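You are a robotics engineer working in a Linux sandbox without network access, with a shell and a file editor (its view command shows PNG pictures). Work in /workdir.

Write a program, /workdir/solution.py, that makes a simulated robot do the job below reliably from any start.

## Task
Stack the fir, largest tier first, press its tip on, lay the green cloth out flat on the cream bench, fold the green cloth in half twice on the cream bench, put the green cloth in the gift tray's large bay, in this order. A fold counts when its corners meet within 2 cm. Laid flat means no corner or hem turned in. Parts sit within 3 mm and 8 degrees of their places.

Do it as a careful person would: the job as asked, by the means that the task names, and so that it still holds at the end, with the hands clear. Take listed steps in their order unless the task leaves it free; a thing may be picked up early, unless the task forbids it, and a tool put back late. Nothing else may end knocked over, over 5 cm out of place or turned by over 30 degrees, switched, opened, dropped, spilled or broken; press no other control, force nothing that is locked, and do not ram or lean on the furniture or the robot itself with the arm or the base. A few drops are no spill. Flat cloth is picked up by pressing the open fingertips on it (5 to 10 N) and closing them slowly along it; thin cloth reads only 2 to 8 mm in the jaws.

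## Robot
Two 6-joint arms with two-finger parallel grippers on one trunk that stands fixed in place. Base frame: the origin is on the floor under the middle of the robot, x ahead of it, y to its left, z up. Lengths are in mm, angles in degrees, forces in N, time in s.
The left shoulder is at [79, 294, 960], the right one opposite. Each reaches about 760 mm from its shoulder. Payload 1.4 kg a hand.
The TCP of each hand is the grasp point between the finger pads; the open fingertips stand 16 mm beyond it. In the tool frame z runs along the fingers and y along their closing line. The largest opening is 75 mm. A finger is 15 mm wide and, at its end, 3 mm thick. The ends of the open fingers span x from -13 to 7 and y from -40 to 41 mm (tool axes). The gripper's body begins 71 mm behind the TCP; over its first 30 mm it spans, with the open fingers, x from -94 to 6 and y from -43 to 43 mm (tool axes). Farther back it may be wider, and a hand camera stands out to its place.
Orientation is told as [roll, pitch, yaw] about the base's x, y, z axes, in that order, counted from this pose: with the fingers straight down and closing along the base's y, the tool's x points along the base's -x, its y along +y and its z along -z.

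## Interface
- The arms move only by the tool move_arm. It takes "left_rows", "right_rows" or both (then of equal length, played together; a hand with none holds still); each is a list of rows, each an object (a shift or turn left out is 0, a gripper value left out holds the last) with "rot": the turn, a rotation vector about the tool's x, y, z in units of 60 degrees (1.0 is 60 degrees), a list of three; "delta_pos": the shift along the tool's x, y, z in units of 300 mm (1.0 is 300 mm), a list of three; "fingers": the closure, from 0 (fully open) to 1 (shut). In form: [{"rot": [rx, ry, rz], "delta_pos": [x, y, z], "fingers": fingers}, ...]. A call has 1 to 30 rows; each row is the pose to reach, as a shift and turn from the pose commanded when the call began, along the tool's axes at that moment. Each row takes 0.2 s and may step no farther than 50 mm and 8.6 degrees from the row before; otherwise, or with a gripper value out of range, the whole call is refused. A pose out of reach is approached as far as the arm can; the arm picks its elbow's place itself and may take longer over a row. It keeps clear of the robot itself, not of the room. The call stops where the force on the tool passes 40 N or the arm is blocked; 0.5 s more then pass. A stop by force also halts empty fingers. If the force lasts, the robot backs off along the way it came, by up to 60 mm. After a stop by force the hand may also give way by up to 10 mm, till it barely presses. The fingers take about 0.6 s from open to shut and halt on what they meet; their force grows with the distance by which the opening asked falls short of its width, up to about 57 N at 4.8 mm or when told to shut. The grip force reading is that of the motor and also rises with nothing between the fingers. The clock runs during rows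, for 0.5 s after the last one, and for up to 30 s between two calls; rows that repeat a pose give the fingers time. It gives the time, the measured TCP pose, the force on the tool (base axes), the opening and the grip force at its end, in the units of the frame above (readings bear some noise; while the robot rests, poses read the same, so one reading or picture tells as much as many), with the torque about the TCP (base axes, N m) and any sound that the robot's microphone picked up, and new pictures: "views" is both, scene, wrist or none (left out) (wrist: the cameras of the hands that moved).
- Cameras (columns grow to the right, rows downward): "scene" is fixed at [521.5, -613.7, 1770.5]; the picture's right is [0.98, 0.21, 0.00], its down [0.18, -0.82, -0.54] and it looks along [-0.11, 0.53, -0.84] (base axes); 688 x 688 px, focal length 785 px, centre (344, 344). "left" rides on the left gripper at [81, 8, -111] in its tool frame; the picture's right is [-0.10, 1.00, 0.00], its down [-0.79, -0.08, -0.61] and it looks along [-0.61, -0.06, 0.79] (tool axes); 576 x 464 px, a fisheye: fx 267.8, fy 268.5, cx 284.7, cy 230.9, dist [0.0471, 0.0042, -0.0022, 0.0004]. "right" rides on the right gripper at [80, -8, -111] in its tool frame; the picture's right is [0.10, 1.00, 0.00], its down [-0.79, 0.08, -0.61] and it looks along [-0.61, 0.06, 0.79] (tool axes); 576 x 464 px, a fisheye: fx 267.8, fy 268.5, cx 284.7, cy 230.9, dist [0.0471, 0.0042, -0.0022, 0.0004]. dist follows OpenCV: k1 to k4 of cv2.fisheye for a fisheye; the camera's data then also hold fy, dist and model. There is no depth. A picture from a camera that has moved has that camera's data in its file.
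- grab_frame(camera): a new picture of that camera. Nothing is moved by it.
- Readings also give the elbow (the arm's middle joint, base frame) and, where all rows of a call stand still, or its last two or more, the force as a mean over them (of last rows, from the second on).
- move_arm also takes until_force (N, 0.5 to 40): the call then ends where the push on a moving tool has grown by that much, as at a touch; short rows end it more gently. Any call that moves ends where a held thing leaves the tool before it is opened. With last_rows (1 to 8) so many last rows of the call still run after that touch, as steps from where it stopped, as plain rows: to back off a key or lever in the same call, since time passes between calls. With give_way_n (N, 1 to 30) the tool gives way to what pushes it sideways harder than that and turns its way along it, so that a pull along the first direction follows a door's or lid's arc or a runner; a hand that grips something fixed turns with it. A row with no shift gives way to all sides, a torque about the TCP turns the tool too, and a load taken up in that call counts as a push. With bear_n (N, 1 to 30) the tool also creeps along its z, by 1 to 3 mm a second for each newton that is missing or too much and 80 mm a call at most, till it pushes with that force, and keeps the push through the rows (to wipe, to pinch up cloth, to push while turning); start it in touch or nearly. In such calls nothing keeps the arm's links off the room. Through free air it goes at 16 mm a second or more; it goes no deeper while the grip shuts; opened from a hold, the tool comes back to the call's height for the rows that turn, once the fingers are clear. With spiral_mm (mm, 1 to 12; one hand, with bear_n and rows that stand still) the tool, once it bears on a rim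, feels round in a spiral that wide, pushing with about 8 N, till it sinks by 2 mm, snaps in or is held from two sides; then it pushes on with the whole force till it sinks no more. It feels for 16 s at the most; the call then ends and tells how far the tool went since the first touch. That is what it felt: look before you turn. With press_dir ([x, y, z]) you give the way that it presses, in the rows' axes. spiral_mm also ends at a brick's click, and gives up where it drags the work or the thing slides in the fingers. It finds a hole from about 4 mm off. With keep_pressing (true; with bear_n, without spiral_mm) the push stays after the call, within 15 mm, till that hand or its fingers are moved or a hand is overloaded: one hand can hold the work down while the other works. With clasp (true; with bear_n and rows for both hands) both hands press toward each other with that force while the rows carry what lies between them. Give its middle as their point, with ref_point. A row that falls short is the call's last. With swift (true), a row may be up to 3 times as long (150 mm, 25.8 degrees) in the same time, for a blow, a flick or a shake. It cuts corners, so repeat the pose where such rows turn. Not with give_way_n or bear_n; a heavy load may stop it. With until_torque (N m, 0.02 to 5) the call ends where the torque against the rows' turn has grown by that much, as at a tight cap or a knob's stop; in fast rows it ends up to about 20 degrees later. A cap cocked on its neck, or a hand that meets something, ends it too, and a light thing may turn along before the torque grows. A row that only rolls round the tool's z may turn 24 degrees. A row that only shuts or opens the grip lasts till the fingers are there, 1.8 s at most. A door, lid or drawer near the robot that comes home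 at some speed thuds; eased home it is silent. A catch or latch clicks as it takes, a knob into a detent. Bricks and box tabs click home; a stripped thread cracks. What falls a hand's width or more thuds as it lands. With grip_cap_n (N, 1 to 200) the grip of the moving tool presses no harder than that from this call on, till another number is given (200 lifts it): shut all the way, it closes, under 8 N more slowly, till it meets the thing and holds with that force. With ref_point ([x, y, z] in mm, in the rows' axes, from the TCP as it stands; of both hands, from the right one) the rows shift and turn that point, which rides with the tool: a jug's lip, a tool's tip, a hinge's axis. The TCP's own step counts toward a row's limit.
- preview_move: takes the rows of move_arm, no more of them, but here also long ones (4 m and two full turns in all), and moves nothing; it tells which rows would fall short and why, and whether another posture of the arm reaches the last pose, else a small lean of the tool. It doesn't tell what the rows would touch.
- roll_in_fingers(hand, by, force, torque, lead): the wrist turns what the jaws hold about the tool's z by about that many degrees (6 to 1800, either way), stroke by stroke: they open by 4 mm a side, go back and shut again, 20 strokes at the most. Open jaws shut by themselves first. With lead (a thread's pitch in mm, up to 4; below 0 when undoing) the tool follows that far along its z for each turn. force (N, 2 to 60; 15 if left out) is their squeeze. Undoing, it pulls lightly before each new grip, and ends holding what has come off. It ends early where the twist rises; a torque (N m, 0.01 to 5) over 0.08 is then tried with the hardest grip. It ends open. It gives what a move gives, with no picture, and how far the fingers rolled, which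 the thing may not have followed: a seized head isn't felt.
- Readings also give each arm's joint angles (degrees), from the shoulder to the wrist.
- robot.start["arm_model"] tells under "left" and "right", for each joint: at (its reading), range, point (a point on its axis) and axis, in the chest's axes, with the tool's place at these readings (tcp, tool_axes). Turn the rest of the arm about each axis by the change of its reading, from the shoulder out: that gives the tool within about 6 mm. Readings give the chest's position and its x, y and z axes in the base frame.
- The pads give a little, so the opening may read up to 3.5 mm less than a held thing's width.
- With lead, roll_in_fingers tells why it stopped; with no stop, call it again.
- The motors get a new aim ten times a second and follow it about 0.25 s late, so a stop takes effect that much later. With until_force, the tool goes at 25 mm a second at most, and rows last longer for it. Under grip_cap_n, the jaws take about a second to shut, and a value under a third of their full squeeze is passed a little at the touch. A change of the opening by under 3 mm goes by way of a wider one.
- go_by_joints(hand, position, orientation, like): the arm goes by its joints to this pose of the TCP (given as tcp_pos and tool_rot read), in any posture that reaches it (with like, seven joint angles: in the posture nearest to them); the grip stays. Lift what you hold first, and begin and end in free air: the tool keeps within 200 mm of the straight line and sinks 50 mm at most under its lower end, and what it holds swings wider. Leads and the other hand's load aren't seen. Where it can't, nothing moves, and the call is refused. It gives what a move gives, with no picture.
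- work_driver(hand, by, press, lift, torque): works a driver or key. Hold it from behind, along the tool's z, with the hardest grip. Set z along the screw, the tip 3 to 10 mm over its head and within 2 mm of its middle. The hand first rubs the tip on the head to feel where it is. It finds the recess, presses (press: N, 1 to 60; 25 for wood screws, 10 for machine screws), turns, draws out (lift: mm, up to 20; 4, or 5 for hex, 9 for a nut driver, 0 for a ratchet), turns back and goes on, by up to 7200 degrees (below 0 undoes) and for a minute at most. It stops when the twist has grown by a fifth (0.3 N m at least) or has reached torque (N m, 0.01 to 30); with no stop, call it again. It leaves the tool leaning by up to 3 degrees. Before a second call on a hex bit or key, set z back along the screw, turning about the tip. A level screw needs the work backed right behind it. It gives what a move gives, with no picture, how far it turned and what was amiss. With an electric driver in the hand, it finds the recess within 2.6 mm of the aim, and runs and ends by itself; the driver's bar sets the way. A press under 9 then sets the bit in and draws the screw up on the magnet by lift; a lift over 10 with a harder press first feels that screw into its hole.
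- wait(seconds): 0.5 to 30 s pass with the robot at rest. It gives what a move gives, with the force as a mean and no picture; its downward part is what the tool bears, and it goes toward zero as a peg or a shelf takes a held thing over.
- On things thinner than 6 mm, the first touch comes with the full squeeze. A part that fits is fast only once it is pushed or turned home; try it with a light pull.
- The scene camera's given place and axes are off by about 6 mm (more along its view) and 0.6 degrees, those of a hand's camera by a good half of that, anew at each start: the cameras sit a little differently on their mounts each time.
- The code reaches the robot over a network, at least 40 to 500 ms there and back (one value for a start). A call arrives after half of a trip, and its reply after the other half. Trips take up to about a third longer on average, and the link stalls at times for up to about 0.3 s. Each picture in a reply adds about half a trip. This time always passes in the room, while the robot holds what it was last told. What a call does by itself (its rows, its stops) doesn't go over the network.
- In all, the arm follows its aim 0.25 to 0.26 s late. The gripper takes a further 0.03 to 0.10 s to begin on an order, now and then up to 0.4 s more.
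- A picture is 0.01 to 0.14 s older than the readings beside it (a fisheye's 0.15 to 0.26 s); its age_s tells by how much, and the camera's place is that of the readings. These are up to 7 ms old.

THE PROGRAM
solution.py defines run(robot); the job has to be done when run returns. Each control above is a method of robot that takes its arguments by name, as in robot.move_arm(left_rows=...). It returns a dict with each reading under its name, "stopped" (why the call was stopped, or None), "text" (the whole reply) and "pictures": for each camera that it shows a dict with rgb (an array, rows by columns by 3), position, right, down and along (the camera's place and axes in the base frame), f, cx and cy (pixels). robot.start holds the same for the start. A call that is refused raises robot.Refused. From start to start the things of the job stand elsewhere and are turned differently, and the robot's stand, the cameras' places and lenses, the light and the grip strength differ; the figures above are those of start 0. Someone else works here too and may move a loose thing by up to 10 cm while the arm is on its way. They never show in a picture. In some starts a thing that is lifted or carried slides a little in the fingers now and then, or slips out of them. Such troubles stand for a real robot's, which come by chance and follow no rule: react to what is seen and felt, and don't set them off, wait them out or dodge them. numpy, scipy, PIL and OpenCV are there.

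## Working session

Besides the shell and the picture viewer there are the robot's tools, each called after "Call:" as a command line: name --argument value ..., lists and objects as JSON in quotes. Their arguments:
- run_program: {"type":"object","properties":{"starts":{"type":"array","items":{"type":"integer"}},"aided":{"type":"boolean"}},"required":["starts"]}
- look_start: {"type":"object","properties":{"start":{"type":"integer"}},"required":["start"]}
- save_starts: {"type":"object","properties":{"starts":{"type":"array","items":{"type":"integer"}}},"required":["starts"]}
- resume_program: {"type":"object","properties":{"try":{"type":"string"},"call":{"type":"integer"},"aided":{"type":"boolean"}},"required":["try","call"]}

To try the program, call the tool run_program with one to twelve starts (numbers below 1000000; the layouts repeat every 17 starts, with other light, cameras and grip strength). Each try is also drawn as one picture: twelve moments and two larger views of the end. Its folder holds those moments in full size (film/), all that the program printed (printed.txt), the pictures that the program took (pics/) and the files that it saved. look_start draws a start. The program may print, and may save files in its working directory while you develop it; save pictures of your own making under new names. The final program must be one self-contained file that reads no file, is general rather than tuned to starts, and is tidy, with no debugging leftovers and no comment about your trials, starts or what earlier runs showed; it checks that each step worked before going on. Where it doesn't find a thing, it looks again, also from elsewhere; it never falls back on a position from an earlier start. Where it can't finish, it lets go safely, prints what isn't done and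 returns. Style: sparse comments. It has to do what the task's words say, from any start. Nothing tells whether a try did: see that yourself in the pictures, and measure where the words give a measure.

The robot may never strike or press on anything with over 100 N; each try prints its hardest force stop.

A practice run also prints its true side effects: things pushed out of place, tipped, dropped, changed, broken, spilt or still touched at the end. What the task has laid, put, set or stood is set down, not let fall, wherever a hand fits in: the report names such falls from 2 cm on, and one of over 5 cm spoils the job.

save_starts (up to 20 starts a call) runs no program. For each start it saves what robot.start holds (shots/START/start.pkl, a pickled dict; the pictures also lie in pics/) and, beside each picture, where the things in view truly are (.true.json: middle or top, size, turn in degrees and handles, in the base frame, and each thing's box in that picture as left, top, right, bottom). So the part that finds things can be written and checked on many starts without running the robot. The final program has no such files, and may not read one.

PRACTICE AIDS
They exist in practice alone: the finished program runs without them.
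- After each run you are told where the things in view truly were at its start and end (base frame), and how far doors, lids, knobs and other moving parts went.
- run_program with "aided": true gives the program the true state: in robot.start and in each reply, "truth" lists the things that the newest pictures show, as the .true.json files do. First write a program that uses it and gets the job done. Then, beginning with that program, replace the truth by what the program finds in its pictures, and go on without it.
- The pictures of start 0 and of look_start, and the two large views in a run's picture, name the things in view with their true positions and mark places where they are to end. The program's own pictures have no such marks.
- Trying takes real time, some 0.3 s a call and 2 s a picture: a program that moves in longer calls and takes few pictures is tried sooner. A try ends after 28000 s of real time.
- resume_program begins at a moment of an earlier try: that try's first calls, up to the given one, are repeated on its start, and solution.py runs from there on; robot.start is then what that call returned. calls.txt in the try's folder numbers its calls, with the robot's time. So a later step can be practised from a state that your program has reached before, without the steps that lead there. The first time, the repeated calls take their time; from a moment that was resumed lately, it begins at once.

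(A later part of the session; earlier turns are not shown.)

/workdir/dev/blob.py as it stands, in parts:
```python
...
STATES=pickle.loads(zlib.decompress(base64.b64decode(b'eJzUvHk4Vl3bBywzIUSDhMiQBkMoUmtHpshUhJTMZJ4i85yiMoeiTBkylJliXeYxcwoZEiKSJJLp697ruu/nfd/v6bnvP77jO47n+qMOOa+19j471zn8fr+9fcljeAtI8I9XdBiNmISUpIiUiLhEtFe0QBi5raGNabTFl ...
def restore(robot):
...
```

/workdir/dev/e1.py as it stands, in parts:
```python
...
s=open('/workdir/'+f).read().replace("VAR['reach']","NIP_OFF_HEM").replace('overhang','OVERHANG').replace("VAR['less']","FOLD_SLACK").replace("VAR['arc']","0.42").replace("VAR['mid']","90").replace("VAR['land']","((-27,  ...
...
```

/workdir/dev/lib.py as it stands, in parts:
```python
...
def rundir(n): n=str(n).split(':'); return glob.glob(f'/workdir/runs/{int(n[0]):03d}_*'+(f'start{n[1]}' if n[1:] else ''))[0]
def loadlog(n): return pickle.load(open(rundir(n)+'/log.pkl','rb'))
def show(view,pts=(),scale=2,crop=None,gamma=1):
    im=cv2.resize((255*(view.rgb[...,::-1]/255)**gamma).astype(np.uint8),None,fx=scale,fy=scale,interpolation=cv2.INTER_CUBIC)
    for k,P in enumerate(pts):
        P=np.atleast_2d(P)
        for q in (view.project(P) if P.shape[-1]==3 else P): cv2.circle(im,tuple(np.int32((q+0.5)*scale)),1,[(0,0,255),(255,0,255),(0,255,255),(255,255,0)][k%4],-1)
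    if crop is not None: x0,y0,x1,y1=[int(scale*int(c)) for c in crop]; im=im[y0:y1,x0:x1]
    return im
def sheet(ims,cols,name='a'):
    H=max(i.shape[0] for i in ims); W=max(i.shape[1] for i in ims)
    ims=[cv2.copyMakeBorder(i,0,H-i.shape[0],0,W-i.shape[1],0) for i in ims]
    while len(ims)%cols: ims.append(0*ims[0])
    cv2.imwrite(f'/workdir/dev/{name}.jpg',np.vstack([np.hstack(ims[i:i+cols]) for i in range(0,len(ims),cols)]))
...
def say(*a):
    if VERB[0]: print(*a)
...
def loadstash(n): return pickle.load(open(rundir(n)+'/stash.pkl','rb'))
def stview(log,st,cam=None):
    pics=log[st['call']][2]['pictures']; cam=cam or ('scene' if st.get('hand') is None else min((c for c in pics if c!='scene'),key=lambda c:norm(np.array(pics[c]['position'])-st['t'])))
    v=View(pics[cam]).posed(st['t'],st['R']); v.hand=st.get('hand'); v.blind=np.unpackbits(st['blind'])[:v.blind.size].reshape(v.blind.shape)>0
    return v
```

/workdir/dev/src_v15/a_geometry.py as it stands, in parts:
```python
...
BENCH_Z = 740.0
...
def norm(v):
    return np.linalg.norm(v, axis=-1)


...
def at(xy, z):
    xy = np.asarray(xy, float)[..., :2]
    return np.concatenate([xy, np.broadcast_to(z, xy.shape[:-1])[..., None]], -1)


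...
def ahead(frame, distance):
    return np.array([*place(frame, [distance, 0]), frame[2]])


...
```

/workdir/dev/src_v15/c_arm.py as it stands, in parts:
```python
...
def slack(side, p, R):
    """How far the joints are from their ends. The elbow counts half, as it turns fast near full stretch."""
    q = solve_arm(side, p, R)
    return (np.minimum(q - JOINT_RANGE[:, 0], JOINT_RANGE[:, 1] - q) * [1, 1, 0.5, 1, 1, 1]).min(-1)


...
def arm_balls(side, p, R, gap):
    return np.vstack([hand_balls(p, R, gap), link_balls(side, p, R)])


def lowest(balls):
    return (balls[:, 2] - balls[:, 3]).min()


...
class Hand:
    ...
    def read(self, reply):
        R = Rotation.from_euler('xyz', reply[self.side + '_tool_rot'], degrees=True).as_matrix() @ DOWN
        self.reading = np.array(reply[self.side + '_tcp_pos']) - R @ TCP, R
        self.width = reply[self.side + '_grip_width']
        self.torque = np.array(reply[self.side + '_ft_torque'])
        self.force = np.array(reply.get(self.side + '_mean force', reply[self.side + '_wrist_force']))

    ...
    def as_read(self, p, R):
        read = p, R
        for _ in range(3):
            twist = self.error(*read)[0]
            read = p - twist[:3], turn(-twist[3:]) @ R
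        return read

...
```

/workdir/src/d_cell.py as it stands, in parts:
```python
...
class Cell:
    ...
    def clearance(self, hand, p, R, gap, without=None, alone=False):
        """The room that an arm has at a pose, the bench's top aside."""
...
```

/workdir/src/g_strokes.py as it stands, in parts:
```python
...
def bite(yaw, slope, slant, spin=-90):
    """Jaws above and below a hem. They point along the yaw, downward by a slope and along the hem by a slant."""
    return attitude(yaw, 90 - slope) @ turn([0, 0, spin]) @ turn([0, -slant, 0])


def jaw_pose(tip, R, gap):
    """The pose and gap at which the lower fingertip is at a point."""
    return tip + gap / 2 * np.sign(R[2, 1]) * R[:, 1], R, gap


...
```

```bash
cd /workdir/dev && python an22.py 46 53 54 55 2>&1 | cut -c1-150
```

```text
 79   3, -3  -1, -1   5,  4 | clamp   0,  0   1,  1   2,  0 A  0 w 2.9 | haul  -2, -0   0,  0   0, -2 x1
 80   6, -6  -6, -5   6,-10 | clamp  -1,  1  -1, -0   0,  0 A -7 w 2.7 | haul  -1,  0   7,  0   8, -0 x1
 81   3, -6  -2,-13   5,  1 | clamp  -1,  0   2, -4   3, -2 A  0 w 1.7 | haul  -3,  2  -3, 18  15, 19 x2
 82   3, -3  21,  3 218,-14 | clamp   0,  0   4,  1   2,  2 A-20 w 0.0 | haul   4, -1 -19, 13 -52,  8 x5
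 83  14, -2  20, -3  25, -6 | clamp   2, -1   0,  0   0,  0 A  0 w 3.4 | haul  -1,  0  -4,  3  -5,  2 x1
 84   3, -3  -4, -1   4, -1 | clamp  -1, -0  -1,  1  -2, -0 A -2 w 3.4 | haul  -0,  1   6, -1   5, -1 x1
 86   3, -2  -2, -3   4, -5 | clamp  -1, -0   0,  0  -1,  1 A -7 w 2.3 | haul  -1, -0   4,  2   5,  1 x1
 87   1, -3  -4, -1   5,  1 | clamp   1,  0   0, -1   2,  0 A -1 w 2.5 | haul  -1,  1   5,  3   2,  3 x1
 88   5, -2   1,  1  13, -1 | clamp  -1, -0  -1, -0  -1, -0 A  0 w 2.5 | haul   1,  1   4,  0   3,  1 x1
 89   4, -3  -4,  3   5,  0 | clamp   0,  0  -1, -0  -1, -0 A -2 w 3.4 | haul  -2,  2   6,  1   3,  3 x1
101   6, -3   5, -6  14, -8 | clamp   0,  0   0,  0   1,  1 A  0 w 3.2 | haul  -1,  1   3,  4   1,  3 x1
102   5, -4   0, -4  13, -9 | clamp   0,  0  -0,  1  -0,  1 A -2 w 3.0 | haul  -1,  2   4,  4   2,  5 x1
103   4, -4   4, -4  16, -6 | clamp   0,  0   1,  1  -0,  2 A  0 w 3.2 | haul  -1,  2   1,  2  -2,  1 x1
 93   2, -4   3, -4   9,  7 | clamp   0,  0   2,  9   5, 11 A  1 w 2.4 | haul  -1,  1  -5,  1  -4,  3 x1
 94   4, -4   9, -4  17, -3 | clamp   0,  0   1,  1   0,  0 A  0 w 3.4 | haul  -0,  1  -0,  1  -2,  0 x1
 95   2, -3  -1,  1   9,  6 | clamp   0,  0   1,  1   2,  1 A  0 w 3.0 | haul   0,  0   2,  1  -2, -5 x1
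 96   7, -3   9,  3  14, 13 | clamp  -1, -0  -1, -0  -1, -0 A-10 w 0.0 | haul  -5,  2  -8, 17   6, 19 x3
 97   4, -4   6, -5  16, -5 | clamp   0,  0   0,  0   0,  0 A  0 w 3.4 | haul  -1,  1   1,  1   0,  0 x1
 98   3, -2   3,  2  11,  0 | clamp   0,  0   1,  0   0,  0 A  0 w 3.4 | haul  -0,  1   3, -1   3, -1 x1
 99   6, -4   9,  0  19,  2 | clamp   0,  0   0,  0   0,  0 A  0 w 2.6 | haul  -0,  2  -1,  1  -3, -0 x1
100  -1, -7  -6, -5   5, -3 | clamp   1,  1   1,  0  -0,  1 A  0 w 3.0 | haul   0,  0   5,  1   5,  0 x1
104   7, -4   0,  0  12,  1 | clamp  -0,  1  -1, -0  -1,  1 A -6 w 2.1 | haul  -3,  1   1,  1   2, -1 x1
105   2, -4  -2, -2   6, -3 | clamp  -0,  1  -0,  1  -0,  1 A -4 w 3.6 | haul  -1,  1   4,  3   3,  1 x1
106   1, -2  -4, -2   1, -5 | clamp   1,  0   1,  0   2,  0 A -5 w 2.4 | haul   1,  1   7,  2   6,  3 x1
108   5, -4  -9, -5   5,  6 | clamp  -1, -0  -1, -0   1,  0 A -7 w 2.8 | haul   1,  1  11,  2  14,  1 x1
109   5, -3  -2,  3  12,  3 | clamp  -1, -0  -0,  1  -0,  3 A  1 w 3.0 | haul  -0,  2   3,  0   1, -1 x1
110   1, -5  -2, -3   4, -5 | clamp  -0,  1   0,  0  -0,  1 A -2 w 3.2 | haul  -0,  2   4,  5   4,  4 x1
111   9, -4   2, -1  12, -0 | clamp   0,  0   0,  0   0, -1 A  0 w 2.9 | haul  -1,  1   4,  5   4,  3 x1
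112   1, -1  -7,  1  -2, -2 | clamp   1,  0   1,  0   1,  1 A -3 w 3.1 | haul  -1,  1   7,  2   7,  1 x1
113  13, -3  10, -0  15, -7 | clamp   1,  1  -1,  0  -1, -1 A -3 w 3.0 | haul  -6,  0 -12, -0 -14,  1 x1
114   3, -7   3, -7   9, -3 | clamp  -1, -1   1,  0   2,  0 A  1 w 3.4 | haul   1,  3   2,  6   1,  2 x1
 92   2, -4  -5, -0   3, -2 | clamp   1,  1  -0,  1   0,  0 A -3 w 2.7 | haul  -1,  1   7, -1   7, -2 x1
108   4, -6  -7, -4   2,  1 | clamp   0, -1   0,  0   1,  0 A  0 w 3.5 | haul  -0,  2   8,  2   6,  1 x1
115   6, -5  -5, -1   3,  7 | clamp   0,  0   1,  0   2, -1 A -6 w 3.1 | haul  -2,  1   6,  0   5, -2 x1
116   4, -6  -3, -8   8, -6 | clamp   0,  0  -1, -0   8,  0 A -2 w 2.0 | haul  -1,  2   2,  2  10,  1 x1
117  11, -0   6,  8  14, -3 | clamp   3, -1  -3,  2  -4,  1 A -3 w 1.6 | haul   6, -4 -13, -5  -7, -2 x2
118   2, -8  -1,-14   9,-14 | clamp  -0,  1   1,  1   2,  1 A -2 w 3.2 | haul  -0,  2   4,  4   4,  3 x1
119   8,-10  -6, -8  11, -5 | clamp   0,  0  -0,  1   2,  1 A  0 w 2.4 | haul  -2,  6   3,  4   3,  3 x1
120  -1, -5  -4, -8   2, -3 | clamp   0,  0   0,  0   0,  0 A -2 w 3.1 | haul   1,  1   6,  3   7,  2 x1
121   3, -5  -8, -9   2, -5 | clamp   0,  0   2,  2   9,  2 A -2 w 2.6 | haul  -4,  1  -2,  5   1,  5 x1
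122   4, -7  -8, -8  -0, -8 | clamp   0,  0   1,  0  -0,  1 A -8 w 3.0 | haul  -2,  3   8,  3   8,  2 x1
123   0,-11   1,-14   9, -6 | clamp   0,  0  -0,  1  -0,  2 A  0 w 3.6 | haul   1,  3   3,  4   2,  5 x1
125   3,-11   0,-15   8, -6 | clamp  -0,  1   1,  3   3,  4 A -3 w 2.4 | haul   0,  3   2,  6   2,  4 x1
126   2, -5  -5,-10   3, -6 | clamp   0,  0   0,  0   0, -1 A -2 w 2.7 | haul  -1,  1   6,  1  10, -2 x1
```

```bash
cd /workdir && diff -r dev/src_v14 src; cat dev/an14.py dev/stage.py dev/xlib.py dev/devtail.py
```

```text
diff -r dev/src_v14/d_cell.py src/d_cell.py
230,231c230,231
<             R = attitude(radial + twist, bearing([320, short * heading(twist)[0]]) - 16)
<             p = at(spot[:2] - short * heading(radial), BENCH_Z + 320) - R @ [100, 0, -127]
---
>             R = attitude(radial + twist, bearing([360, short * heading(twist)[0]]) - 16)
>             p = at(spot[:2] - short * heading(radial), BENCH_Z + 360) - R @ [100, 0, -127]
diff -r dev/src_v14/g_strokes.py src/g_strokes.py
143c143
<             poses.append((middle + about @ (p - first), tilt @ about @ R))
---
>             poses.append((middle + 1.015 * about @ (p - first), tilt @ about @ R))
diff -r dev/src_v14/h_cloth.py src/h_cloth.py
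38c38
<             if hidden is not None and len(hidden) < 5 + 5 * self.height:
---
>             if hidden is not None and len(hidden) < min(10 * self.height, 22):
281c281
<         q = at(place([*corners[2], yaw], [-inward, aside - 2]), p[2])
---
>         q = at(place([*corners[2], yaw], [2 - inward, aside - 2]), p[2])
338c338
<         rim, end = BAY_SIZE / 2, CREASE_BITE - self.size[0] / 2 - 5
---
>         rim, end = BAY_SIZE / 2, CREASE_BITE - self.size[0] / 2 - 9
410,411c410,413
<         self.proceed({hand: [(*hand.pushing(*pose, force), gap) for gap in np.linspace(PINCH_GAP, 0, 9)[1:]]
<                       for hand, pose in aims.items()}, rest=1)
---
>         # The hands draw apart a little, so that the ridge between them forms taut and straight.
>         middle = np.mean([p for p, _ in poses.values()], 0)
>         self.proceed({hand: [(*hand.pushing(p + 3 * t * unit(p - middle), R, force), (1 - t) * PINCH_GAP) for t in np.arange(1, 9) / 8]
>                       for hand, (p, R) in aims.items()}, rest=1)
# true corners before/after fold 1 in the sheet's frame
from lib import *
for run in sys.argv[1:]:
  for d in sorted(glob.glob(f'/workdir/runs/{int(run):03d}_*')):
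    L=open(d+'/say.txt').read().split('\n'); stp=''; T={}; plan=''; w=''
    for l in L:
        if l.startswith('STEP'): stp=l[5:]
        if l.startswith('TRUE'): T[stp]=np.array(eval(l[5:l.index(']]')+2]))
        if l.startswith('plan'): plan=l[5:]
    if 'f' in T:
        P=T['f']; print(d[-7:], 'B-A',(P[1]-P[0]),'C-D',(P[2]-P[3]), 'BC %.0f AD %.0f'%(norm(P[1]-P[2]),norm(P[0]-P[3])), plan)
# stage.py RUN SIZE COLS STEP [starts]: the look that ended a step (d flat, f fold1, g fold2, p packed)
from lib import *
run,W,cols,steps=int(sys.argv[1]),int(sys.argv[2]),int(sys.argv[3]),sys.argv[4]
starts=sys.argv[5:] or sorted((d.split('start')[1] for d in glob.glob(f'/workdir/runs/{run:03d}_*')),key=lambda s:int(s.split('_')[0]))
ims=[]
for s in starts:
    n=f'{run}:{s}'; log=loadlog(n); S=loadstash(n)
    for stp in steps:
        L=[st for st in S if st['step']==stp and st['tag']==('look' if stp in 'df' else 'close')]
        if not L: ims.append(np.zeros((W,W,3),np.uint8)); continue
        st=L[-1]; v=stview(log,st); c=st['centre']; h=st['half']-45
        P=at(grid(c-h,c+h,2*h/W)[:W,:W],742.+5*(stp=='p'))[::-1,::-1]
        im=np.stack([v.sample(v.rgb[...,j],P) for j in (2,1,0)],-1); im=np.uint8(np.clip(im*130/np.median(im[W//3:-W//3,W//3:-W//3,1]),0,255)).copy()
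        px=lambda q: np.int32(W-1-(np.asarray(q)[...,:2]-c+h)[...,::-1]*W/2/h)
        for nm,q in zip('ABCD',st.get('corners',[])): cv2.circle(im,tuple(px(q)),2,(0,0,255),-1); cv2.putText(im,nm,tuple(px(q)+3),0,.4,(0,0,255),1)
        cv2.putText(im,f"{s} {stp}",(3,12),0,.4,(255,0,0),1); ims.append(im)
sheet(ims,cols)
CAMS = {0: [521.5, -613.7, 1770.5], 1: [372.6, -1211.0, 1659.7], 2: [624.9, -1571.3, 1806.6], 3: [464.9, -1012.9, 1949.3], 4: [541.3, 654.4, 1662.6], 5: [495.0, 741.3, 1519.6], 6: [213.9, -777.4, 1666.1], 7: [552.3, 870.9, 1549.3], 8: [58.1, 837.9, 1484.3], 9: [291.2, -887.2, 1470.5], 10: [572.0, 682.7, 1718.8], 11: [458.2, -754.1, 1652.9], 12: [675.0, 655.3, 1686.7], 13: [506.8, 692.4, 1680.7], 14: [335.0, -895.3, 1414.1], 15: [661.9, -830.5, 1424.7], 16: [613.0, 672.9, 1626.8], 22: [85.1, -712.2, 1690.9], 39: [486.9, -1230.2, 1707.0], 56: [-91.2, -1307.6, 2136.5], 73: [-97.4, -837.8, 1449.9], 90: [569.4, -1301.0, 1577.3], 107: [-257.2, -1306.9, 2057.9], 124: [-84.1, -1197.5, 1610.6], 141: [-38.8, -874.2, 1444.6], 158: [-80.6, -831.1, 1473.8], 175: [273.8, -999.3, 1409.9], 192: [446.2, -939.5, 1515.1]}
def start_no(robot):
    return min(CAMS, key=lambda s: norm(np.array(CAMS[s]) - robot.start['pictures']['scene']['position']))
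def setup(robot, hands=('left', 'right')):
    cell = Cell(robot); cell.learn_room()
    g = robot.truth['gift tray']; tg = np.array([*g['centre'][:2], 0]); cell.W = lambda p: place(cell.tray, local(tg, p))
    cell.post = cell.W(np.array(tg[:2]) + [-115, 50])
    for h in hands: cell.warm_up(getattr(cell, h))
    return cell
def look(cell, tag, aside=True):
    if aside: view = cell.overlook(cell.bench_points())
    else:
        cell.reply = {'pictures': {}}; view = View(cell.picture('scene')).posed(cell.camera.t, cell.camera.R)
    t = cell.robot.truth['green cloth']; P = cell.W(t['own_corners'])
    say('LOOK', tag, np.round(at(P, np.array(t['own_corners'])[:, 2])).astype(int).tolist(), t['lies_open'], t['top_z']); stash(cell, tag, view, corners=P)
    return P
def on_cloth(xy, z, R):
    return at(xy, z + 1) - lowest_corner(R) * [0.6 * (abs(R[2, 0]) > 0.05)] * [1, 1, 0] - lowest_corner(R) * UP, R
def jaws(cell, hand, stations, prefer=0):
    best = -1e9, None
    for flip in (90, -90):
        for lean in range(-25, 41, 5):
            poses = [on_cloth(xy, z, attitude(b + flip, lean)) for xy, z, b in stations]
            spare = min(slack(hand.side, *hand.as_read(*pose)) for pose in poses)
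            room = min(cell.clearance(hand, *pose, 75, alone=True) for pose in poses)
            merit = 0.4 * min(spare, 12) + 5 * min(spare, 0) + min(room, 15) - 0.15 * abs(lean - prefer)
            if merit > best[0]: best = merit, [R for _, R in poses], flip, lean, spare, room
    say('jaws', hand.side, best[2:])
    return best[1]
def hover(cell, hand, xy, R, gap=75):
    cell.travel(hand, *on_cloth(xy, BENCH_Z + 55, R), gap, views='wrist')
    stash(cell, 'hover', cell.glance(hand))
def pinch(cell, spots, gap, force, rows=6, shift=None):
    cell.follow({h: [(*on_cloth(xy, BENCH_Z + 35, R), gap)] for h, (xy, R) in spots.items()})
    aims = cell.press({h: on_cloth(xy, BENCH_Z, R) for h, (xy, R) in spots.items()}, force)
    cell.follow({h: [(*h.pushing(p + (0 if shift is None else t * at(shift[h], 0.)), R, force), gap * (1 - t)) for t in np.linspace(0, 1, rows + 1)[1:]] for h, (p, R) in aims.items()}, rest=1)
    say('PINCH', [h.width for h in spots])
def wrist(cell, hand, tag):
    view = hand.eye(cell.picture(hand.side)); view.hand = hand.pose; stash(cell, tag, view)
VAR = dict(y0=20, drapes=4, turn=20, most=95, gap=50, taut=0, reach=50, arc=0.42, over=29, less=6, mid=90, open=16,
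           land=[(-25, 75, 130), (8, 45, 140), (0, 14, 145)], draw=[(0, 4), (20, 6), (42, 10), (50, 70)],
           corner=45, depth=42, lean=-8, side=0, end=0)
def snap(C, tag):
    cell = C.cell; cell.reply = {'pictures': {}}; view = View(cell.picture('scene')).posed(cell.camera.t, cell.camera.R)
    t = cell.robot.truth.get('green cloth'); say('SNAP', tag, t and np.int32(t['own_corners']).tolist())
    stash(cell, tag, view, raw=np.mean([h.pose[0] for h in cell.hands if h.gap < 1] or [cell.right.pose[0]], 0), half=max(C.size) * .5 + 90)
def seen(cloth, view, tag='look'):
    cell = cloth.cell; t = cell.robot.truth.get('green cloth'); S = cloth.sheet; kw = {}
    say('SHEET', S.frame, [round(S.flap()[0])], np.round(norm(S.corners - np.roll(S.corners, -1, 0))), 'area', round(area(S.outline) / np.prod(S.size), 3))
    if t and 'gift tray' in cell.robot.truth:
        tg = np.array([*cell.robot.truth['gift tray']['centre'][:2], 0]); T = np.array(t['own_corners']); kw['corners'] = P = place(cell.tray, local(tg, T))
        say('TRUE', np.round(at(P, T[:, 2])).astype(int).tolist(), t['lies_open'], t['top_z'])
    if view.lens is not None: tag = 'close'
    stash(cell, tag, view, centre=S.frame[:2], polys=[S.corners], half=max(S.size) * 0.5 + 80, **kw)
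def peek(cloth, hand, tag):
    if VAR.get('peek'): wrist(cloth.cell, hand, tag)
def variant(C, name, *values):
    import zlib
    v = values[zlib.crc32((name + str(np.round(C.cell.robot.start['pictures']['scene']['position']))).encode()) // 7 % len(values)]
    say('NOTE', f'{name[:3]}={v}'); return v
def true_part(cell, part):
    t = cell.robot.truth.get('fir tip' if part is TIP else part.name.replace(' tier', ' fir tier'))
    if not t: return None
    tg = np.array([*cell.robot.truth['gift tray']['centre'][:2], 0])
    return at(place(cell.tray, local(tg, t['centre'])), t['centre'][2]), t['tilt']

import pickle, time, traceback
np.set_printoptions(precision=1, suppress=True, linewidth=250, legacy='1.25')
def say(*a):
    import re
    print(re.sub(r'\[ ', '[', re.sub(r'(?<=\S) +', ' ', ' '.join(map(str, a)))), file=open('say.txt', 'a'))
KNOWN = ('stopped', 'text', 'time_s', 'chest', 'truth', 'pictures', 'left_', 'right_', 'left joints', 'right joints')
def trace(cell, hand, n, options):
    r = cell.reply
    extra = {k: v for k, v in r.items() if not k.startswith(KNOWN)}
    say('  .', len(cell.robot.log) - 1, hand.side[0], 't', r['time_s'], 'n', n, hand.pose[0], 'e', hand.reading[0] - hand.aim[0], 'F', hand.force, 'w', hand.width, r['stopped'] or '', extra or '')
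class Spy:
    def __init__(self, robot):
        self.robot, self.start, self.Refused = robot, robot.start, robot.Refused
        if 'scene' not in robot.start['pictures']: self.start = {**robot.start, **{k: v for k, v in robot.grab_frame(camera='scene').items() if k in ('pictures', 'truth')}}
        self.log = [('start', {}, robot.start)]; self.truth = {}; self.keep(self.start); self.stash = []
    def keep(self, r):
        for o in r.get('truth') or []: self.truth[o['name']] = o
    def __getattr__(self, name):
        def call(**kw):
            r = getattr(self.robot, name)(**kw)
            self.log.append((name, kw, {**r, 'pictures': dict(r['pictures'])}))
            if r['pictures']: self.keep(r)
            return r
        return call
STEP = ['']
def step(name): STEP[0] = name; say('STEP', name)
def stash(cell, tag, view=None, **kw):
    cell.robot.stash.append(dict(tag=tag, step=STEP[0], call=len(cell.robot.log) - 1, bench=cell.bench, tray=cell.tray, **({} if view is None else dict(t=view.t, R=view.R, blind=np.packbits(view.blind), hand=getattr(view, 'hand', None))), **kw))
_run = globals().get('experiment') or run
def run(robot):
    spy = Spy(robot); t0 = time.process_time()
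    try:
        _run(spy)
    except Exception:
        say(traceback.format_exc()); print(traceback.format_exc().strip().split("\n")[-1][-80:])
    finally:
        say('cpu', time.process_time() - t0)
        pickle.dump(spy.log, open('log.pkl', 'wb')); pickle.dump(spy.stash, open('stash.pkl', 'wb'))
```

```bash
cd /workdir/dev && cat film.py state.py x13.py lib.py | cut -c1-220
```

```text
from lib import *
# film.py size cols runs... [-t tags]
a=sys.argv[1:]; tags=None
if '-t' in a: tags=a[a.index('-t')+1].split(','); a=a[:a.index('-t')]
W=int(a[0]); ims=[]
for n in a[2:]:
    log=loadlog(n); k=0
    cnt={}
    for st in loadstash(n):
        cnt[st['tag']]=cnt.get(st['tag'],-1)+1; st['tag']+=str(cnt[st['tag']])
        if 't' not in st or (st['tag'][:5] in ('hover','sight') if tags is None else not any(t in (st['tag'],st['tag'].rstrip('0123456789'),st.get('step'),st.get('step','')+'.'+st['tag'].rstrip('0123456789')) for t in ta
        v=stview(log,st)
        if 'raw' in st:
            c=st['raw']*[1,1,.5]+[0,0,370]; q=v.project(c); h=st.get('half',280)*v.f[0]/norm(c-v.t)
            im=cv2.warpAffine(show(v,scale=1,gamma=.75),np.array([[W/2/h,0,W/2-q[0]*W/2/h],[0,W/2/h,W/2-q[1]*W/2/h]]),(W,W))
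        elif v.lens is None or 'centre' in st:
            c=st['centre'] if 'centre' in st else np.mean(st['corners'],0); h=st.get('half',270)
            P=at(grid(c-h,c+h,2*h/W)[:W,:W],742.)[::-1,::-1]
            im=np.uint8(np.clip(1.2*np.stack([v.sample(v.rgb[...,j],P) for j in (2,1,0)],-1),0,255)).copy()
            px=lambda q: np.int32(W-1-(np.asarray(q)[...,:2]-c+h)[...,::-1]*W/2/h)
            for nm,q in zip('ABCD',st.get('corners',[])): cv2.circle(im,tuple(px(q)),2,(0,0,255),-1); cv2.putText(im,nm,tuple(px(q)+3),0,.4,(0,0,255),1)
            for poly in st.get('polys',[]): cv2.polylines(im,[px(poly)],True,(255,0,255),1)
        else: im=cv2.resize(show(v,scale=1,crop=(130,70,440,380),gamma=.7),(W,W))
        cv2.putText(im,f"{n} {st['tag']}",(3,12),0,.4,(255,0,0),1); ims.append(im); k+=1
    if k>int(a[1])/2:
        while len(ims)%int(a[1]): ims.append(0*ims[0])
sheet(ims,int(a[1]))
# state.py SRC RUN:START:CALL ... -> dev/blob.py with the program's state at these calls (replayed offline)
import sys,glob,pickle,base64,zlib,numpy as np
src=sys.argv[1]; G={'__name__':'x'}
for f in sorted(glob.glob(src+'/[a-z]_*.py')): exec(compile(open(f).read(),f,'exec'),G)
exec(open(glob.glob(src+'/xlib.py')[0] if glob.glob(src+'/xlib.py') else '/workdir/dev/xlib.py').read(),G)
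for n in 'say stash step trace'.split(): G[n]=lambda *a,**k:None
G['seen']=lambda *a,**k:None
class Stop(BaseException): pass
class Fake:
    class Refused(Exception): pass
    def __init__(s,log,n): s.log,s.n,s.k,s.start,s.truth=log,n,0,log[0][2],{}
    def __getattr__(s,name):
        def call(**kw):
            if s.k>=s.n: raise Stop
            if name=='go_by_joints' and s.log[s.k+1][0]!=name: raise s.Refused
            s.k+=1; assert s.log[s.k][0]==name,(s.k,name,s.log[s.k][0])
            r=s.log[s.k][2]; return {**r,'pictures':dict(r['pictures'])}
        return call
try: B={}; exec(open('/workdir/dev/blob.py').read().split('\ndef ')[0],B); out=B['STATES']
except FileNotFoundError: out={}
for a in sys.argv[2:]:
    r,st,n=map(int,a.split(':')); log=pickle.load(open(f'/workdir/runs/{r:03d}_start{st}/log.pkl','rb'))
    try: G['run'](Fake(log,n))
    except Stop as e:
        tb=e.__traceback__; L={}
        while tb: L[tb.tb_frame.f_code.co_name]=dict(tb.tb_frame.f_locals); tb=tb.tb_next
    cell,cloth=L['run']['cell'],L['run']['cloth']
    plain=lambda d:{k:v for k,v in d.items() if isinstance(v,(int,float,np.ndarray,np.number,tuple,str)) and k not in('hands',)}
    S=dict(name=a,cell=plain(cell.__dict__),cam=(cell.camera.t,cell.camera.R),hands=[h.__dict__ for h in cell.hands],cloth=plain(cloth.__dict__),sheet=cloth.sheet and {k:v for k,v in cloth.sheet.__dict__.items() if k!='f
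    out[a]=S; print(a,list(L),{k:list(v) for k,v in S['L'].items()})
open('/workdir/dev/blob.py','w').write(f'''import pickle,base64,zlib
STATES=pickle.loads(zlib.decompress(base64.b64decode({base64.b64encode(zlib.compress(pickle.dumps(out)))!r})))
def restore(robot):
    cell = Cell(robot); cloth = Cloth(cell)
    S = min(STATES.values(), key=lambda S: sum(norm(h['reading'][0] - g.reading[0]) for h, g in zip(S['hands'], cell.hands)))
    cell.__dict__.update(S['cell']); cell.camera = cell.camera.posed(*S['cam']); cloth.__dict__.update(S['cloth']); cell.reply = {{'pictures': {{}}}}
    for h, g in zip(S['hands'], cell.hands): g.__dict__.update(h)
    if S['sheet']: cloth.sheet = Sheet.__new__(Sheet); cloth.sheet.__dict__.update(S['sheet'])
    for h in cell.hands: h.aim, h.adrift, h.gap = h.reading, True, h.width
    say('RESTORED', S['name'])
    return cell, cloth, S['L']
''')
_take = Cloth.take_crease
def take(self, nose, slope):
    return _take(self, at(place(nose, [0, -22]), nose[2]), slope)
_haul = Cloth.haul
def haul(self, nose, slope, bay):
    return _haul(self, nose, slope, at(place(bay, [0, -10]), bay[2]))
def experiment(robot):
    cell, cloth, L = restore(robot); step('p')
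    VAR.update(pack=(90., 32))
    Cloth.take_crease = take; Cloth.haul = haul
    cloth.pack()
import glob,pickle,json,sys,time
for _f in sorted(glob.glob('/workdir/src/[a-y]_*.py')): exec(compile(open(_f).read(),_f,'exec'))
np.set_printoptions(precision=1, suppress=True, linewidth=200)
def load(s):
    d=pickle.load(open(f'/workdir/shots/{s}/start.pkl','rb'))
    t={o['name']:o for o in json.load(open(f'/workdir/shots/{s}/pics/000_scene.true.json'))['things']}
    return d,t
def rundir(n): n=str(n).split(':'); return glob.glob(f'/workdir/runs/{int(n[0]):03d}_*'+(f'start{n[1]}' if n[1:] else ''))[0]
def loadlog(n): return pickle.load(open(rundir(n)+'/log.pkl','rb'))
def show(view,pts=(),scale=2,crop=None,gamma=1):
    im=cv2.resize((255*(view.rgb[...,::-1]/255)**gamma).astype(np.uint8),None,fx=scale,fy=scale,interpolation=cv2.INTER_CUBIC)
    for k,P in enumerate(pts):
        P=np.atleast_2d(P)
        for q in (view.project(P) if P.shape[-1]==3 else P): cv2.circle(im,tuple(np.int32((q+0.5)*scale)),1,[(0,0,255),(255,0,255),(0,255,255),(255,255,0)][k%4],-1)
    if crop is not None: x0,y0,x1,y1=[int(scale*int(c)) for c in crop]; im=im[y0:y1,x0:x1]
    return im
def sheet(ims,cols,name='a'):
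    H=max(i.shape[0] for i in ims); W=max(i.shape[1] for i in ims)
    ims=[cv2.copyMakeBorder(i,0,H-i.shape[0],0,W-i.shape[1],0) for i in ims]
    while len(ims)%cols: ims.append(0*ims[0])
    cv2.imwrite(f'/workdir/dev/{name}.jpg',np.vstack([np.hstack(ims[i:i+cols]) for i in range(0,len(ims),cols)]))
def trueview(s,pic=None):
    d,t=load(s); v=View(pic or d['pictures']['scene']); b=np.array([*t['cream bench']['top'][:2],0]); g=np.array([*t['gift tray']['centre'][:2],0])
    P,B=room_edges(b,g,local(g,v.t))
    def draw(x): w=v.moved(x,v.t); return w.project(P),w.normals(P,B)
    x,_,m=fit_edges(v.grey,v.blind,draw,np.diag(np.square([10,10,10,.5,.5,.5])),25)
    return v.moved(x,v.t)
VERB=[0]
def say(*a):
    if VERB[0]: print(*a)
def stash(*a,**k): pass
def step(*a): say(*a)
def trace(*a): pass
def loadstash(n): return pickle.load(open(rundir(n)+'/stash.pkl','rb'))
def stview(log,st,cam=None):
    pics=log[st['call']][2]['pictures']; cam=cam or ('scene' if st.get('hand') is None else min((c for c in pics if c!='scene'),key=lambda c:norm(np.array(pics[c]['position'])-st['t'])))
    v=View(pics[cam]).posed(st['t'],st['R']); v.hand=st.get('hand'); v.blind=np.unpackbits(st['blind'])[:v.blind.size].reshape(v.blind.shape)>0
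    return v
```

```bash
cd /workdir/dev && cat > t28.py <<'E'
from lib import *
ims=[]
for n in sys.argv[1:]:
    log=loadlog(n); S=[s for s in loadstash(n) if s['step']=='p']; i=[k for k,s in enumerate(S) if s['tag']=='in'][0]
    for st in (S[i-1],S[i]):
        v=stview(log,st); im=cv2.resize(show(v,scale=1,crop=(90,70,470,400),gamma=.6),(380,330)); cv2.putText(im,n,(3,12),0,.4,(255,0,0),1); ims.append(im)
sheet(ims,4)
E
python t28.py 55:116 55:121 55:117 53:93 55:118 55:123
```

```text
(no output)
```

View /workdir/dev/a.jpg

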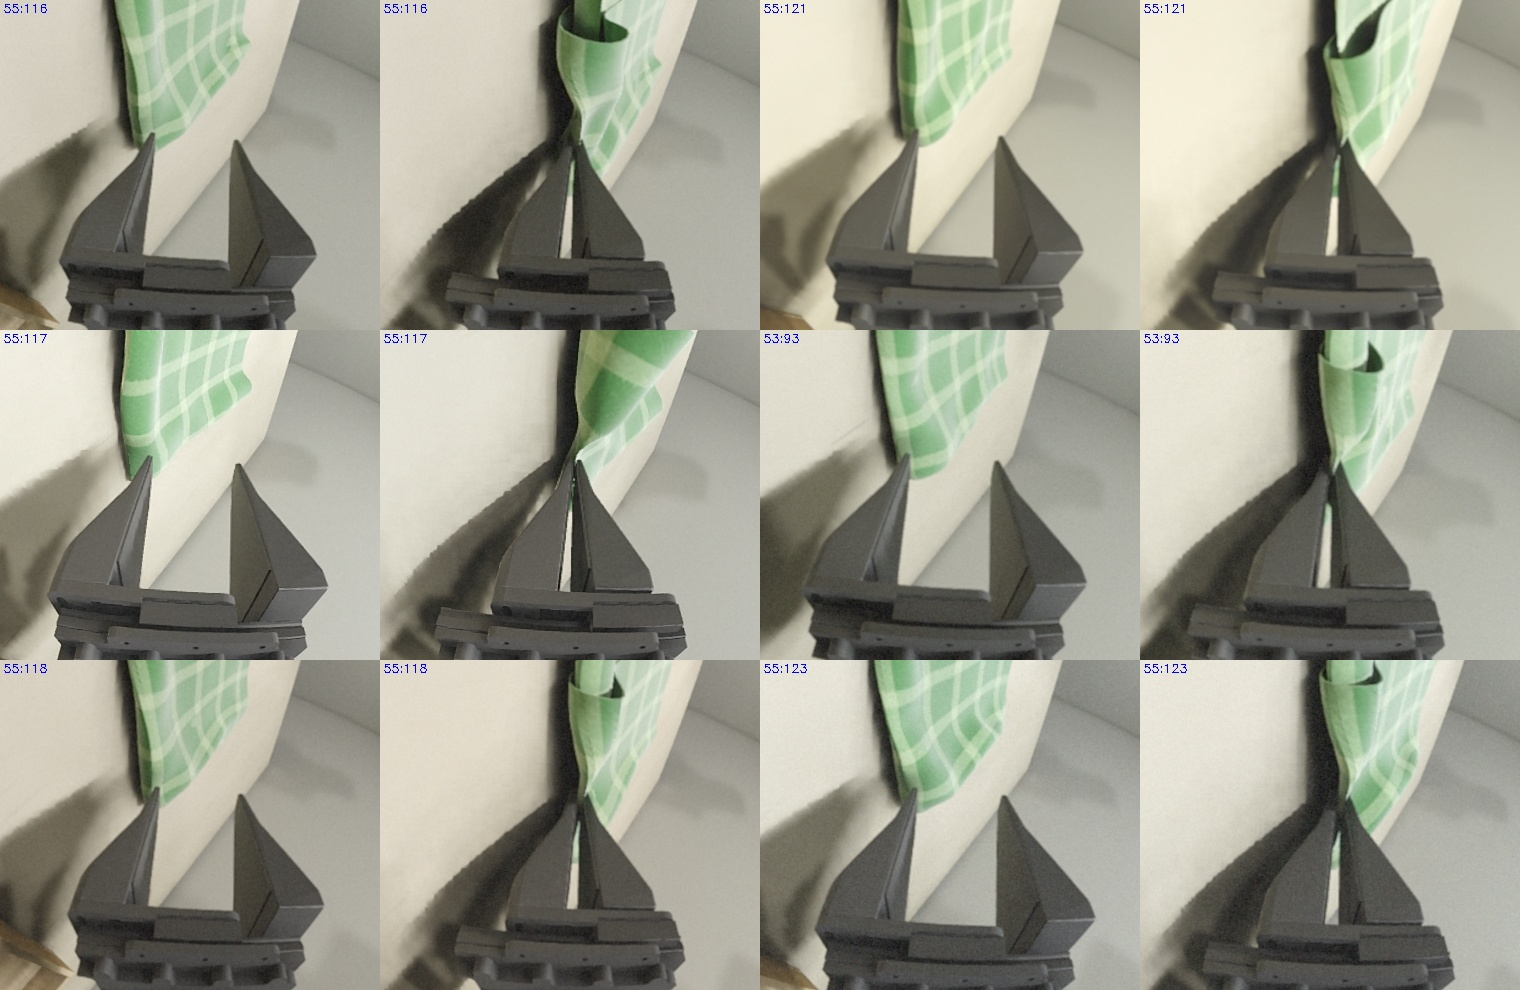

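```bash
cd /workdir/dev && cat > t29.py <<'E'
from lib import *
for n in sys.argv[1:]:
    log=loadlog(n); S=[s for s in loadstash(n) if s['step']=='p']; i=[k for k,s in enumerate(S) if s['tag']=='in'][0]
    c=[s for s in S[:i] if s['tag']=='close'][-1]
    print(n,c['call'],log[c['call']][0],[l for l in open(rundir(n)+'/say.txt') if l.startswith('nose')][:3][-1])
E
python t29.py 55:116 55:121 55:117 53:93 53:96 46:81 55:119; ls src_v15 src_v13; rm -f blob.py; time python state.py src_v15 55:116:268 55:121:263 2>&1 | cut -c1-200
```

```text
55:116 268 move_arm nose [471.4 -32. 88.6] 257.30983114580266 11.04108677085258

55:121 263 move_arm nose [516.5 -71.6 85.3] 284.9711695750642 13.97739965203714

55:117 459 move_arm nose [525. 54.3 87.5] 293.38907951918213 11.746987875300762

53:93 243 move_arm nose [426.1 57.1 87.9] 356.5996805596762 11.03636741162528

53:96 266 move_arm nose [466. -43.3 82.3] 250.8436973511126 16.179141569117885

46:81 238 move_arm nose [413.7 -48.8 89.7] 256.2463691370193 24.815831312061523

55:119 276 move_arm nose [464.4 21.9 88.9] 254.23690765097078 9.429543107180876

src_v13:
a_geometry.py
b_vision.py
c_arm.py
d_cell.py
e_fir.py
f_shape.py
g_strokes.py
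h_cloth.py
xlib.py
z_main.py

src_v15:
a_geometry.py
b_vision.py
c_arm.py
d_cell.py
e_fir.py
f_shape.py
g_strokes.py
h_cloth.py
z_main.py
Traceback (most recent call last):
  File "/workdir/dev/state.py", line 23, in <module>
    try: G['run'](Fake(log,n))
         ~~~~~~~~^^^^^^^^^^^^^
  File "src_v15/z_main.py", line 24, in run
    steps[0][1]()
    ~~~~~~~~~~~^^
  File "src_v15/h_cloth.py", line 187, in fold_hanging
    crease = self.carry(*plan[1])
  File "src_v15/h_cloth.py", line 433, in carry
    self.proceed(up, step=24, rest=2)
    ~~~~~~~~~~~~^^^^^^^^^^^^^^^^^^^^^
  File "src_v15/h_cloth.py", line 424, in proceed
    if self.cell.follow(ways, **options):
       ~~~~~~~~~~~~~~~~^^^^^^^^^^^^^^^^^
  File "src_v15/d_cell.py", line 61, in follow
    return self.drive({hand: track + track[-1:] * rest for hand, track in tracks.items()}, **options)
           ~~~~~~~~~~^^^^^^^^^^^^^^^^^^^^^^^^^^^^^^^^^^^^^^^^^^^^^^^^^^^^^^^^^^^^^^^^^^^^^^^^^^^^^^^^
  File "src_v15/d_cell.py", line 35, in drive
    self.reply = self.robot.move_arm(**rows, **options)
                 ~~~~~~~~~~~~~~~~~~~^^^^^^^^^^^^^^^^^^^
  File "/workdir/dev/state.py", line 16, in call
    s.k+=1; assert s.log[s.k][0]==name,(s.k,name,s.log[s.k][0])
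                   ^^^^^^^^^^^^^^^^^^^
AssertionError: (214, 'move_arm', 'grab_frame')
real	0m30.146s
user	0m35.921s
sys	0m0.584s
```

```bash
cd /workdir/dev && python - <<'E'
s=open('state.py').read()
s=s.replace("            if name=='go_by_joints'","            while name!='grab_frame' and s.log[s.k+1][0]=='grab_frame': s.k+=1\n            if name=='go_by_joints'")
open('state.py','w').write(s)
E
time python state.py src_v15 55:116:268 55:121:263 55:117:459 2>&1 | cut -c1-200;  python state.py src_v13 53:93:243 53:96:266 2>&1 | cut -c1-200
```

```text
55:116:268 ['<module>', 'run', 'pack', 'take_crease', 'approach', 'make_way', 'travel', 'drive', 'call'] {'run': [], 'pack': ['bay', 'yaw', 'slope', '_', 'frame', 'corners', 'nose', 'distance', 'aside
55:121:263 ['<module>', 'run', 'pack', 'take_crease', 'approach', 'make_way', 'travel', 'drive', 'call'] {'run': [], 'pack': ['bay', 'yaw', 'slope', '_', 'frame', 'corners', 'nose', 'distance', 'aside
55:117:459 ['<module>', 'run', 'pack', 'take_crease', 'approach', 'make_way', 'travel', 'drive', 'call'] {'run': [], 'pack': ['bay', 'yaw', 'slope', '_', 'frame', 'corners', 'nose', 'distance', 'aside
53:93:243 ['<module>', 'run', 'pack', 'take_crease', 'approach', 'make_way', 'travel', 'drive', 'call'] {'run': [], 'pack': ['bay', 'yaw', 'slope', '_', 'frame', 'corners', 'nose', 'distance', 'aside'
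53:96:266 ['<module>', 'run', 'pack', 'take_crease', 'approach', 'make_way', 'travel', 'drive', 'call'] {'run': [], 'pack': ['bay', 'yaw', 'slope', '_', 'frame', 'corners', 'nose', 'distance', 'aside'
real	2m22.089s
user	2m44.593s
sys	0m2.856s
```

```bash
cd /workdir/dev && cat > t30.py <<'E'
from lib import *
exec(open('blob.py').read())
def state(name):
    r,s,n=name.split(':'); log=loadlog(f'{r}:{s}')
    class R: start={**log[int(n)][2],'pictures':log[0][2]['pictures']}
    return restore(R)
if __name__=='__main__':
  for name in STATES:
    cell,cloth,L=state(name); nose=L['pack']['nose']; h=cell.right; print(name,nose,L['pack']['distance'])
    for gap,z,s in ((45,2,-16),(75,2,-16),(0,5,35),(0,15,35),(0,25,35)):
        out=[]
        for slope in (12,16,20,24,28,32):
            pose=jaw_pose(at(ahead(nose,s),BENCH_Z+z),bite(nose[2],slope,12,90),gap); B=arm_balls('right',*pose); B=B[norm(B[:,:3]-pose[0])>60]
            out.append('%3.0f/%3.0f/%3.0f'%(slack('right',*h.as_read(*pose[:2])),cell.clearance(h,*pose,alone=True),lowest(B)-BENCH_Z))
        print('  gap',gap,'z',z,' '.join(out))
E
python t30.py
```

```text
55:116:268 [471.4 -32.   88.6] 257.30983114580266
  gap 45 z 2  18/-14/ -9  20/-10/ -4  23/ -4/  2  26/  3/  5  29/ 11/  9  30/ 18/ 12
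  gap 75 z 2  18/ -6/ -9  21/  1/ -4  24/  9/  2  27/ 17/  5  29/ 25/  9  30/ 30/ 12
  gap 0 z 5  23/-22/-18  25/ -9/-11  28/  3/ -4  30/ 15/  4  31/ 26/ 11  31/ 36/ 18
  gap 0 z 15  23/-12/ -8  25/  1/ -1  28/ 13/  6  30/ 24/ 14  31/ 33/ 21  31/ 43/ 28
  gap 0 z 25  23/ -2/  2  25/ 11/  9  28/ 22/ 16  30/ 31/ 24  30/ 41/ 31  31/ 50/ 38
55:121:263 [516.5 -71.6  85.3] 284.9711695750642
  gap 45 z 2  18/ -9/ -9  20/  1/ -4  23/ 11/  2  26/ 20/  5  30/ 30/  9  33/ 37/ 12
  gap 75 z 2  18/  5/ -9  21/ 15/ -4  24/ 25/  2  27/ 35/  5  30/ 43/  9  33/ 51/ 12
  gap 0 z 5  23/-12/-18  25/ -1/-11  27/ 11/ -4  30/ 24/  4  33/ 37/ 11  34/ 50/ 18
  gap 0 z 15  23/ -5/ -8  25/  7/ -1  27/ 20/  6  30/ 33/ 14  33/ 46/ 21  34/ 59/ 28
  gap 0 z 25  23/  3/  2  25/ 16/  9  27/ 29/ 16  30/ 42/ 24  33/ 55/ 31  34/ 68/ 38
55:117:459 [525.   54.3  87.5] 293.38907951918213
  gap 45 z 2  30/-12/ -9  31/ -3/ -4  31/ 10/  2  31/ 20/  5  30/ 31/  9  30/ 43/ 12
  gap 75 z 2  31/ -7/ -9  32/  7/ -4  32/ 16/  2  31/ 27/  5  30/ 39/  9  29/ 52/ 12
  gap 0 z 5  26/ -7/-18  27/  4/-11  27/ 16/ -4  27/ 27/  4  27/ 38/ 11  26/ 50/ 18
  gap 0 z 15  27/  0/ -8  27/ 12/ -1  28/ 21/  6  27/ 32/ 14  27/ 43/ 21  26/ 55/ 28
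  gap 0 z 25  28/  8/  2  28/ 15/  9  28/ 25/ 16  28/ 37/ 24  27/ 49/ 31  26/ 61/ 38
53:93:243 [426.1  57.1  87.9] 356.5996805596762
  gap 45 z 2  11/ 14/ -9  19/ 31/ -4  25/ 43/  2  25/ 56/  5  25/ 69/  9  26/ 82/ 12
  gap 75 z 2  13/ 29/ -9  21/ 44/ -4  24/ 57/  2  25/ 70/  5  25/ 83/  9  26/ 94/ 12
  gap 0 z 5  13/ 21/-18  20/ 36/-11  27/ 52/ -4  28/ 69/  4  29/ 86/ 11  29/ 95/ 18
  gap 0 z 15  13/ 27/ -8  21/ 43/ -1  28/ 60/  6  28/ 77/ 14  28/ 94/ 21  29/ 95/ 28
  gap 0 z 25  14/ 34/  2  22/ 51/  9  28/ 68/ 16  28/ 86/ 24  28/ 95/ 31  29/ 95/ 38
53:96:266 [466.  -43.3  82.3] 250.8436973511126
  gap 45 z 2  15/-23/ -9  24/-19/ -4  24/-11/  2  24/ -3/  5  24/  5/  9  25/ 13/ 12
  gap 75 z 2  17/-12/ -9  23/ -4/ -4  23/  4/  2  24/ 12/  5  24/ 20/  9  25/ 23/ 12
  gap 0 z 5  13/-20/-18  21/ -9/-11  27/  3/ -4  27/ 12/  4  27/ 21/ 11  27/ 30/ 18
  gap 0 z 15  14/-11/ -8  22/  1/ -1  26/ 10/  6  26/ 19/ 14  26/ 28/ 21  27/ 36/ 28
  gap 0 z 25  15/ -1/  2  23/  8/  9  26/ 17/ 16  26/ 25/ 24  26/ 35/ 31  27/ 41/ 38
```

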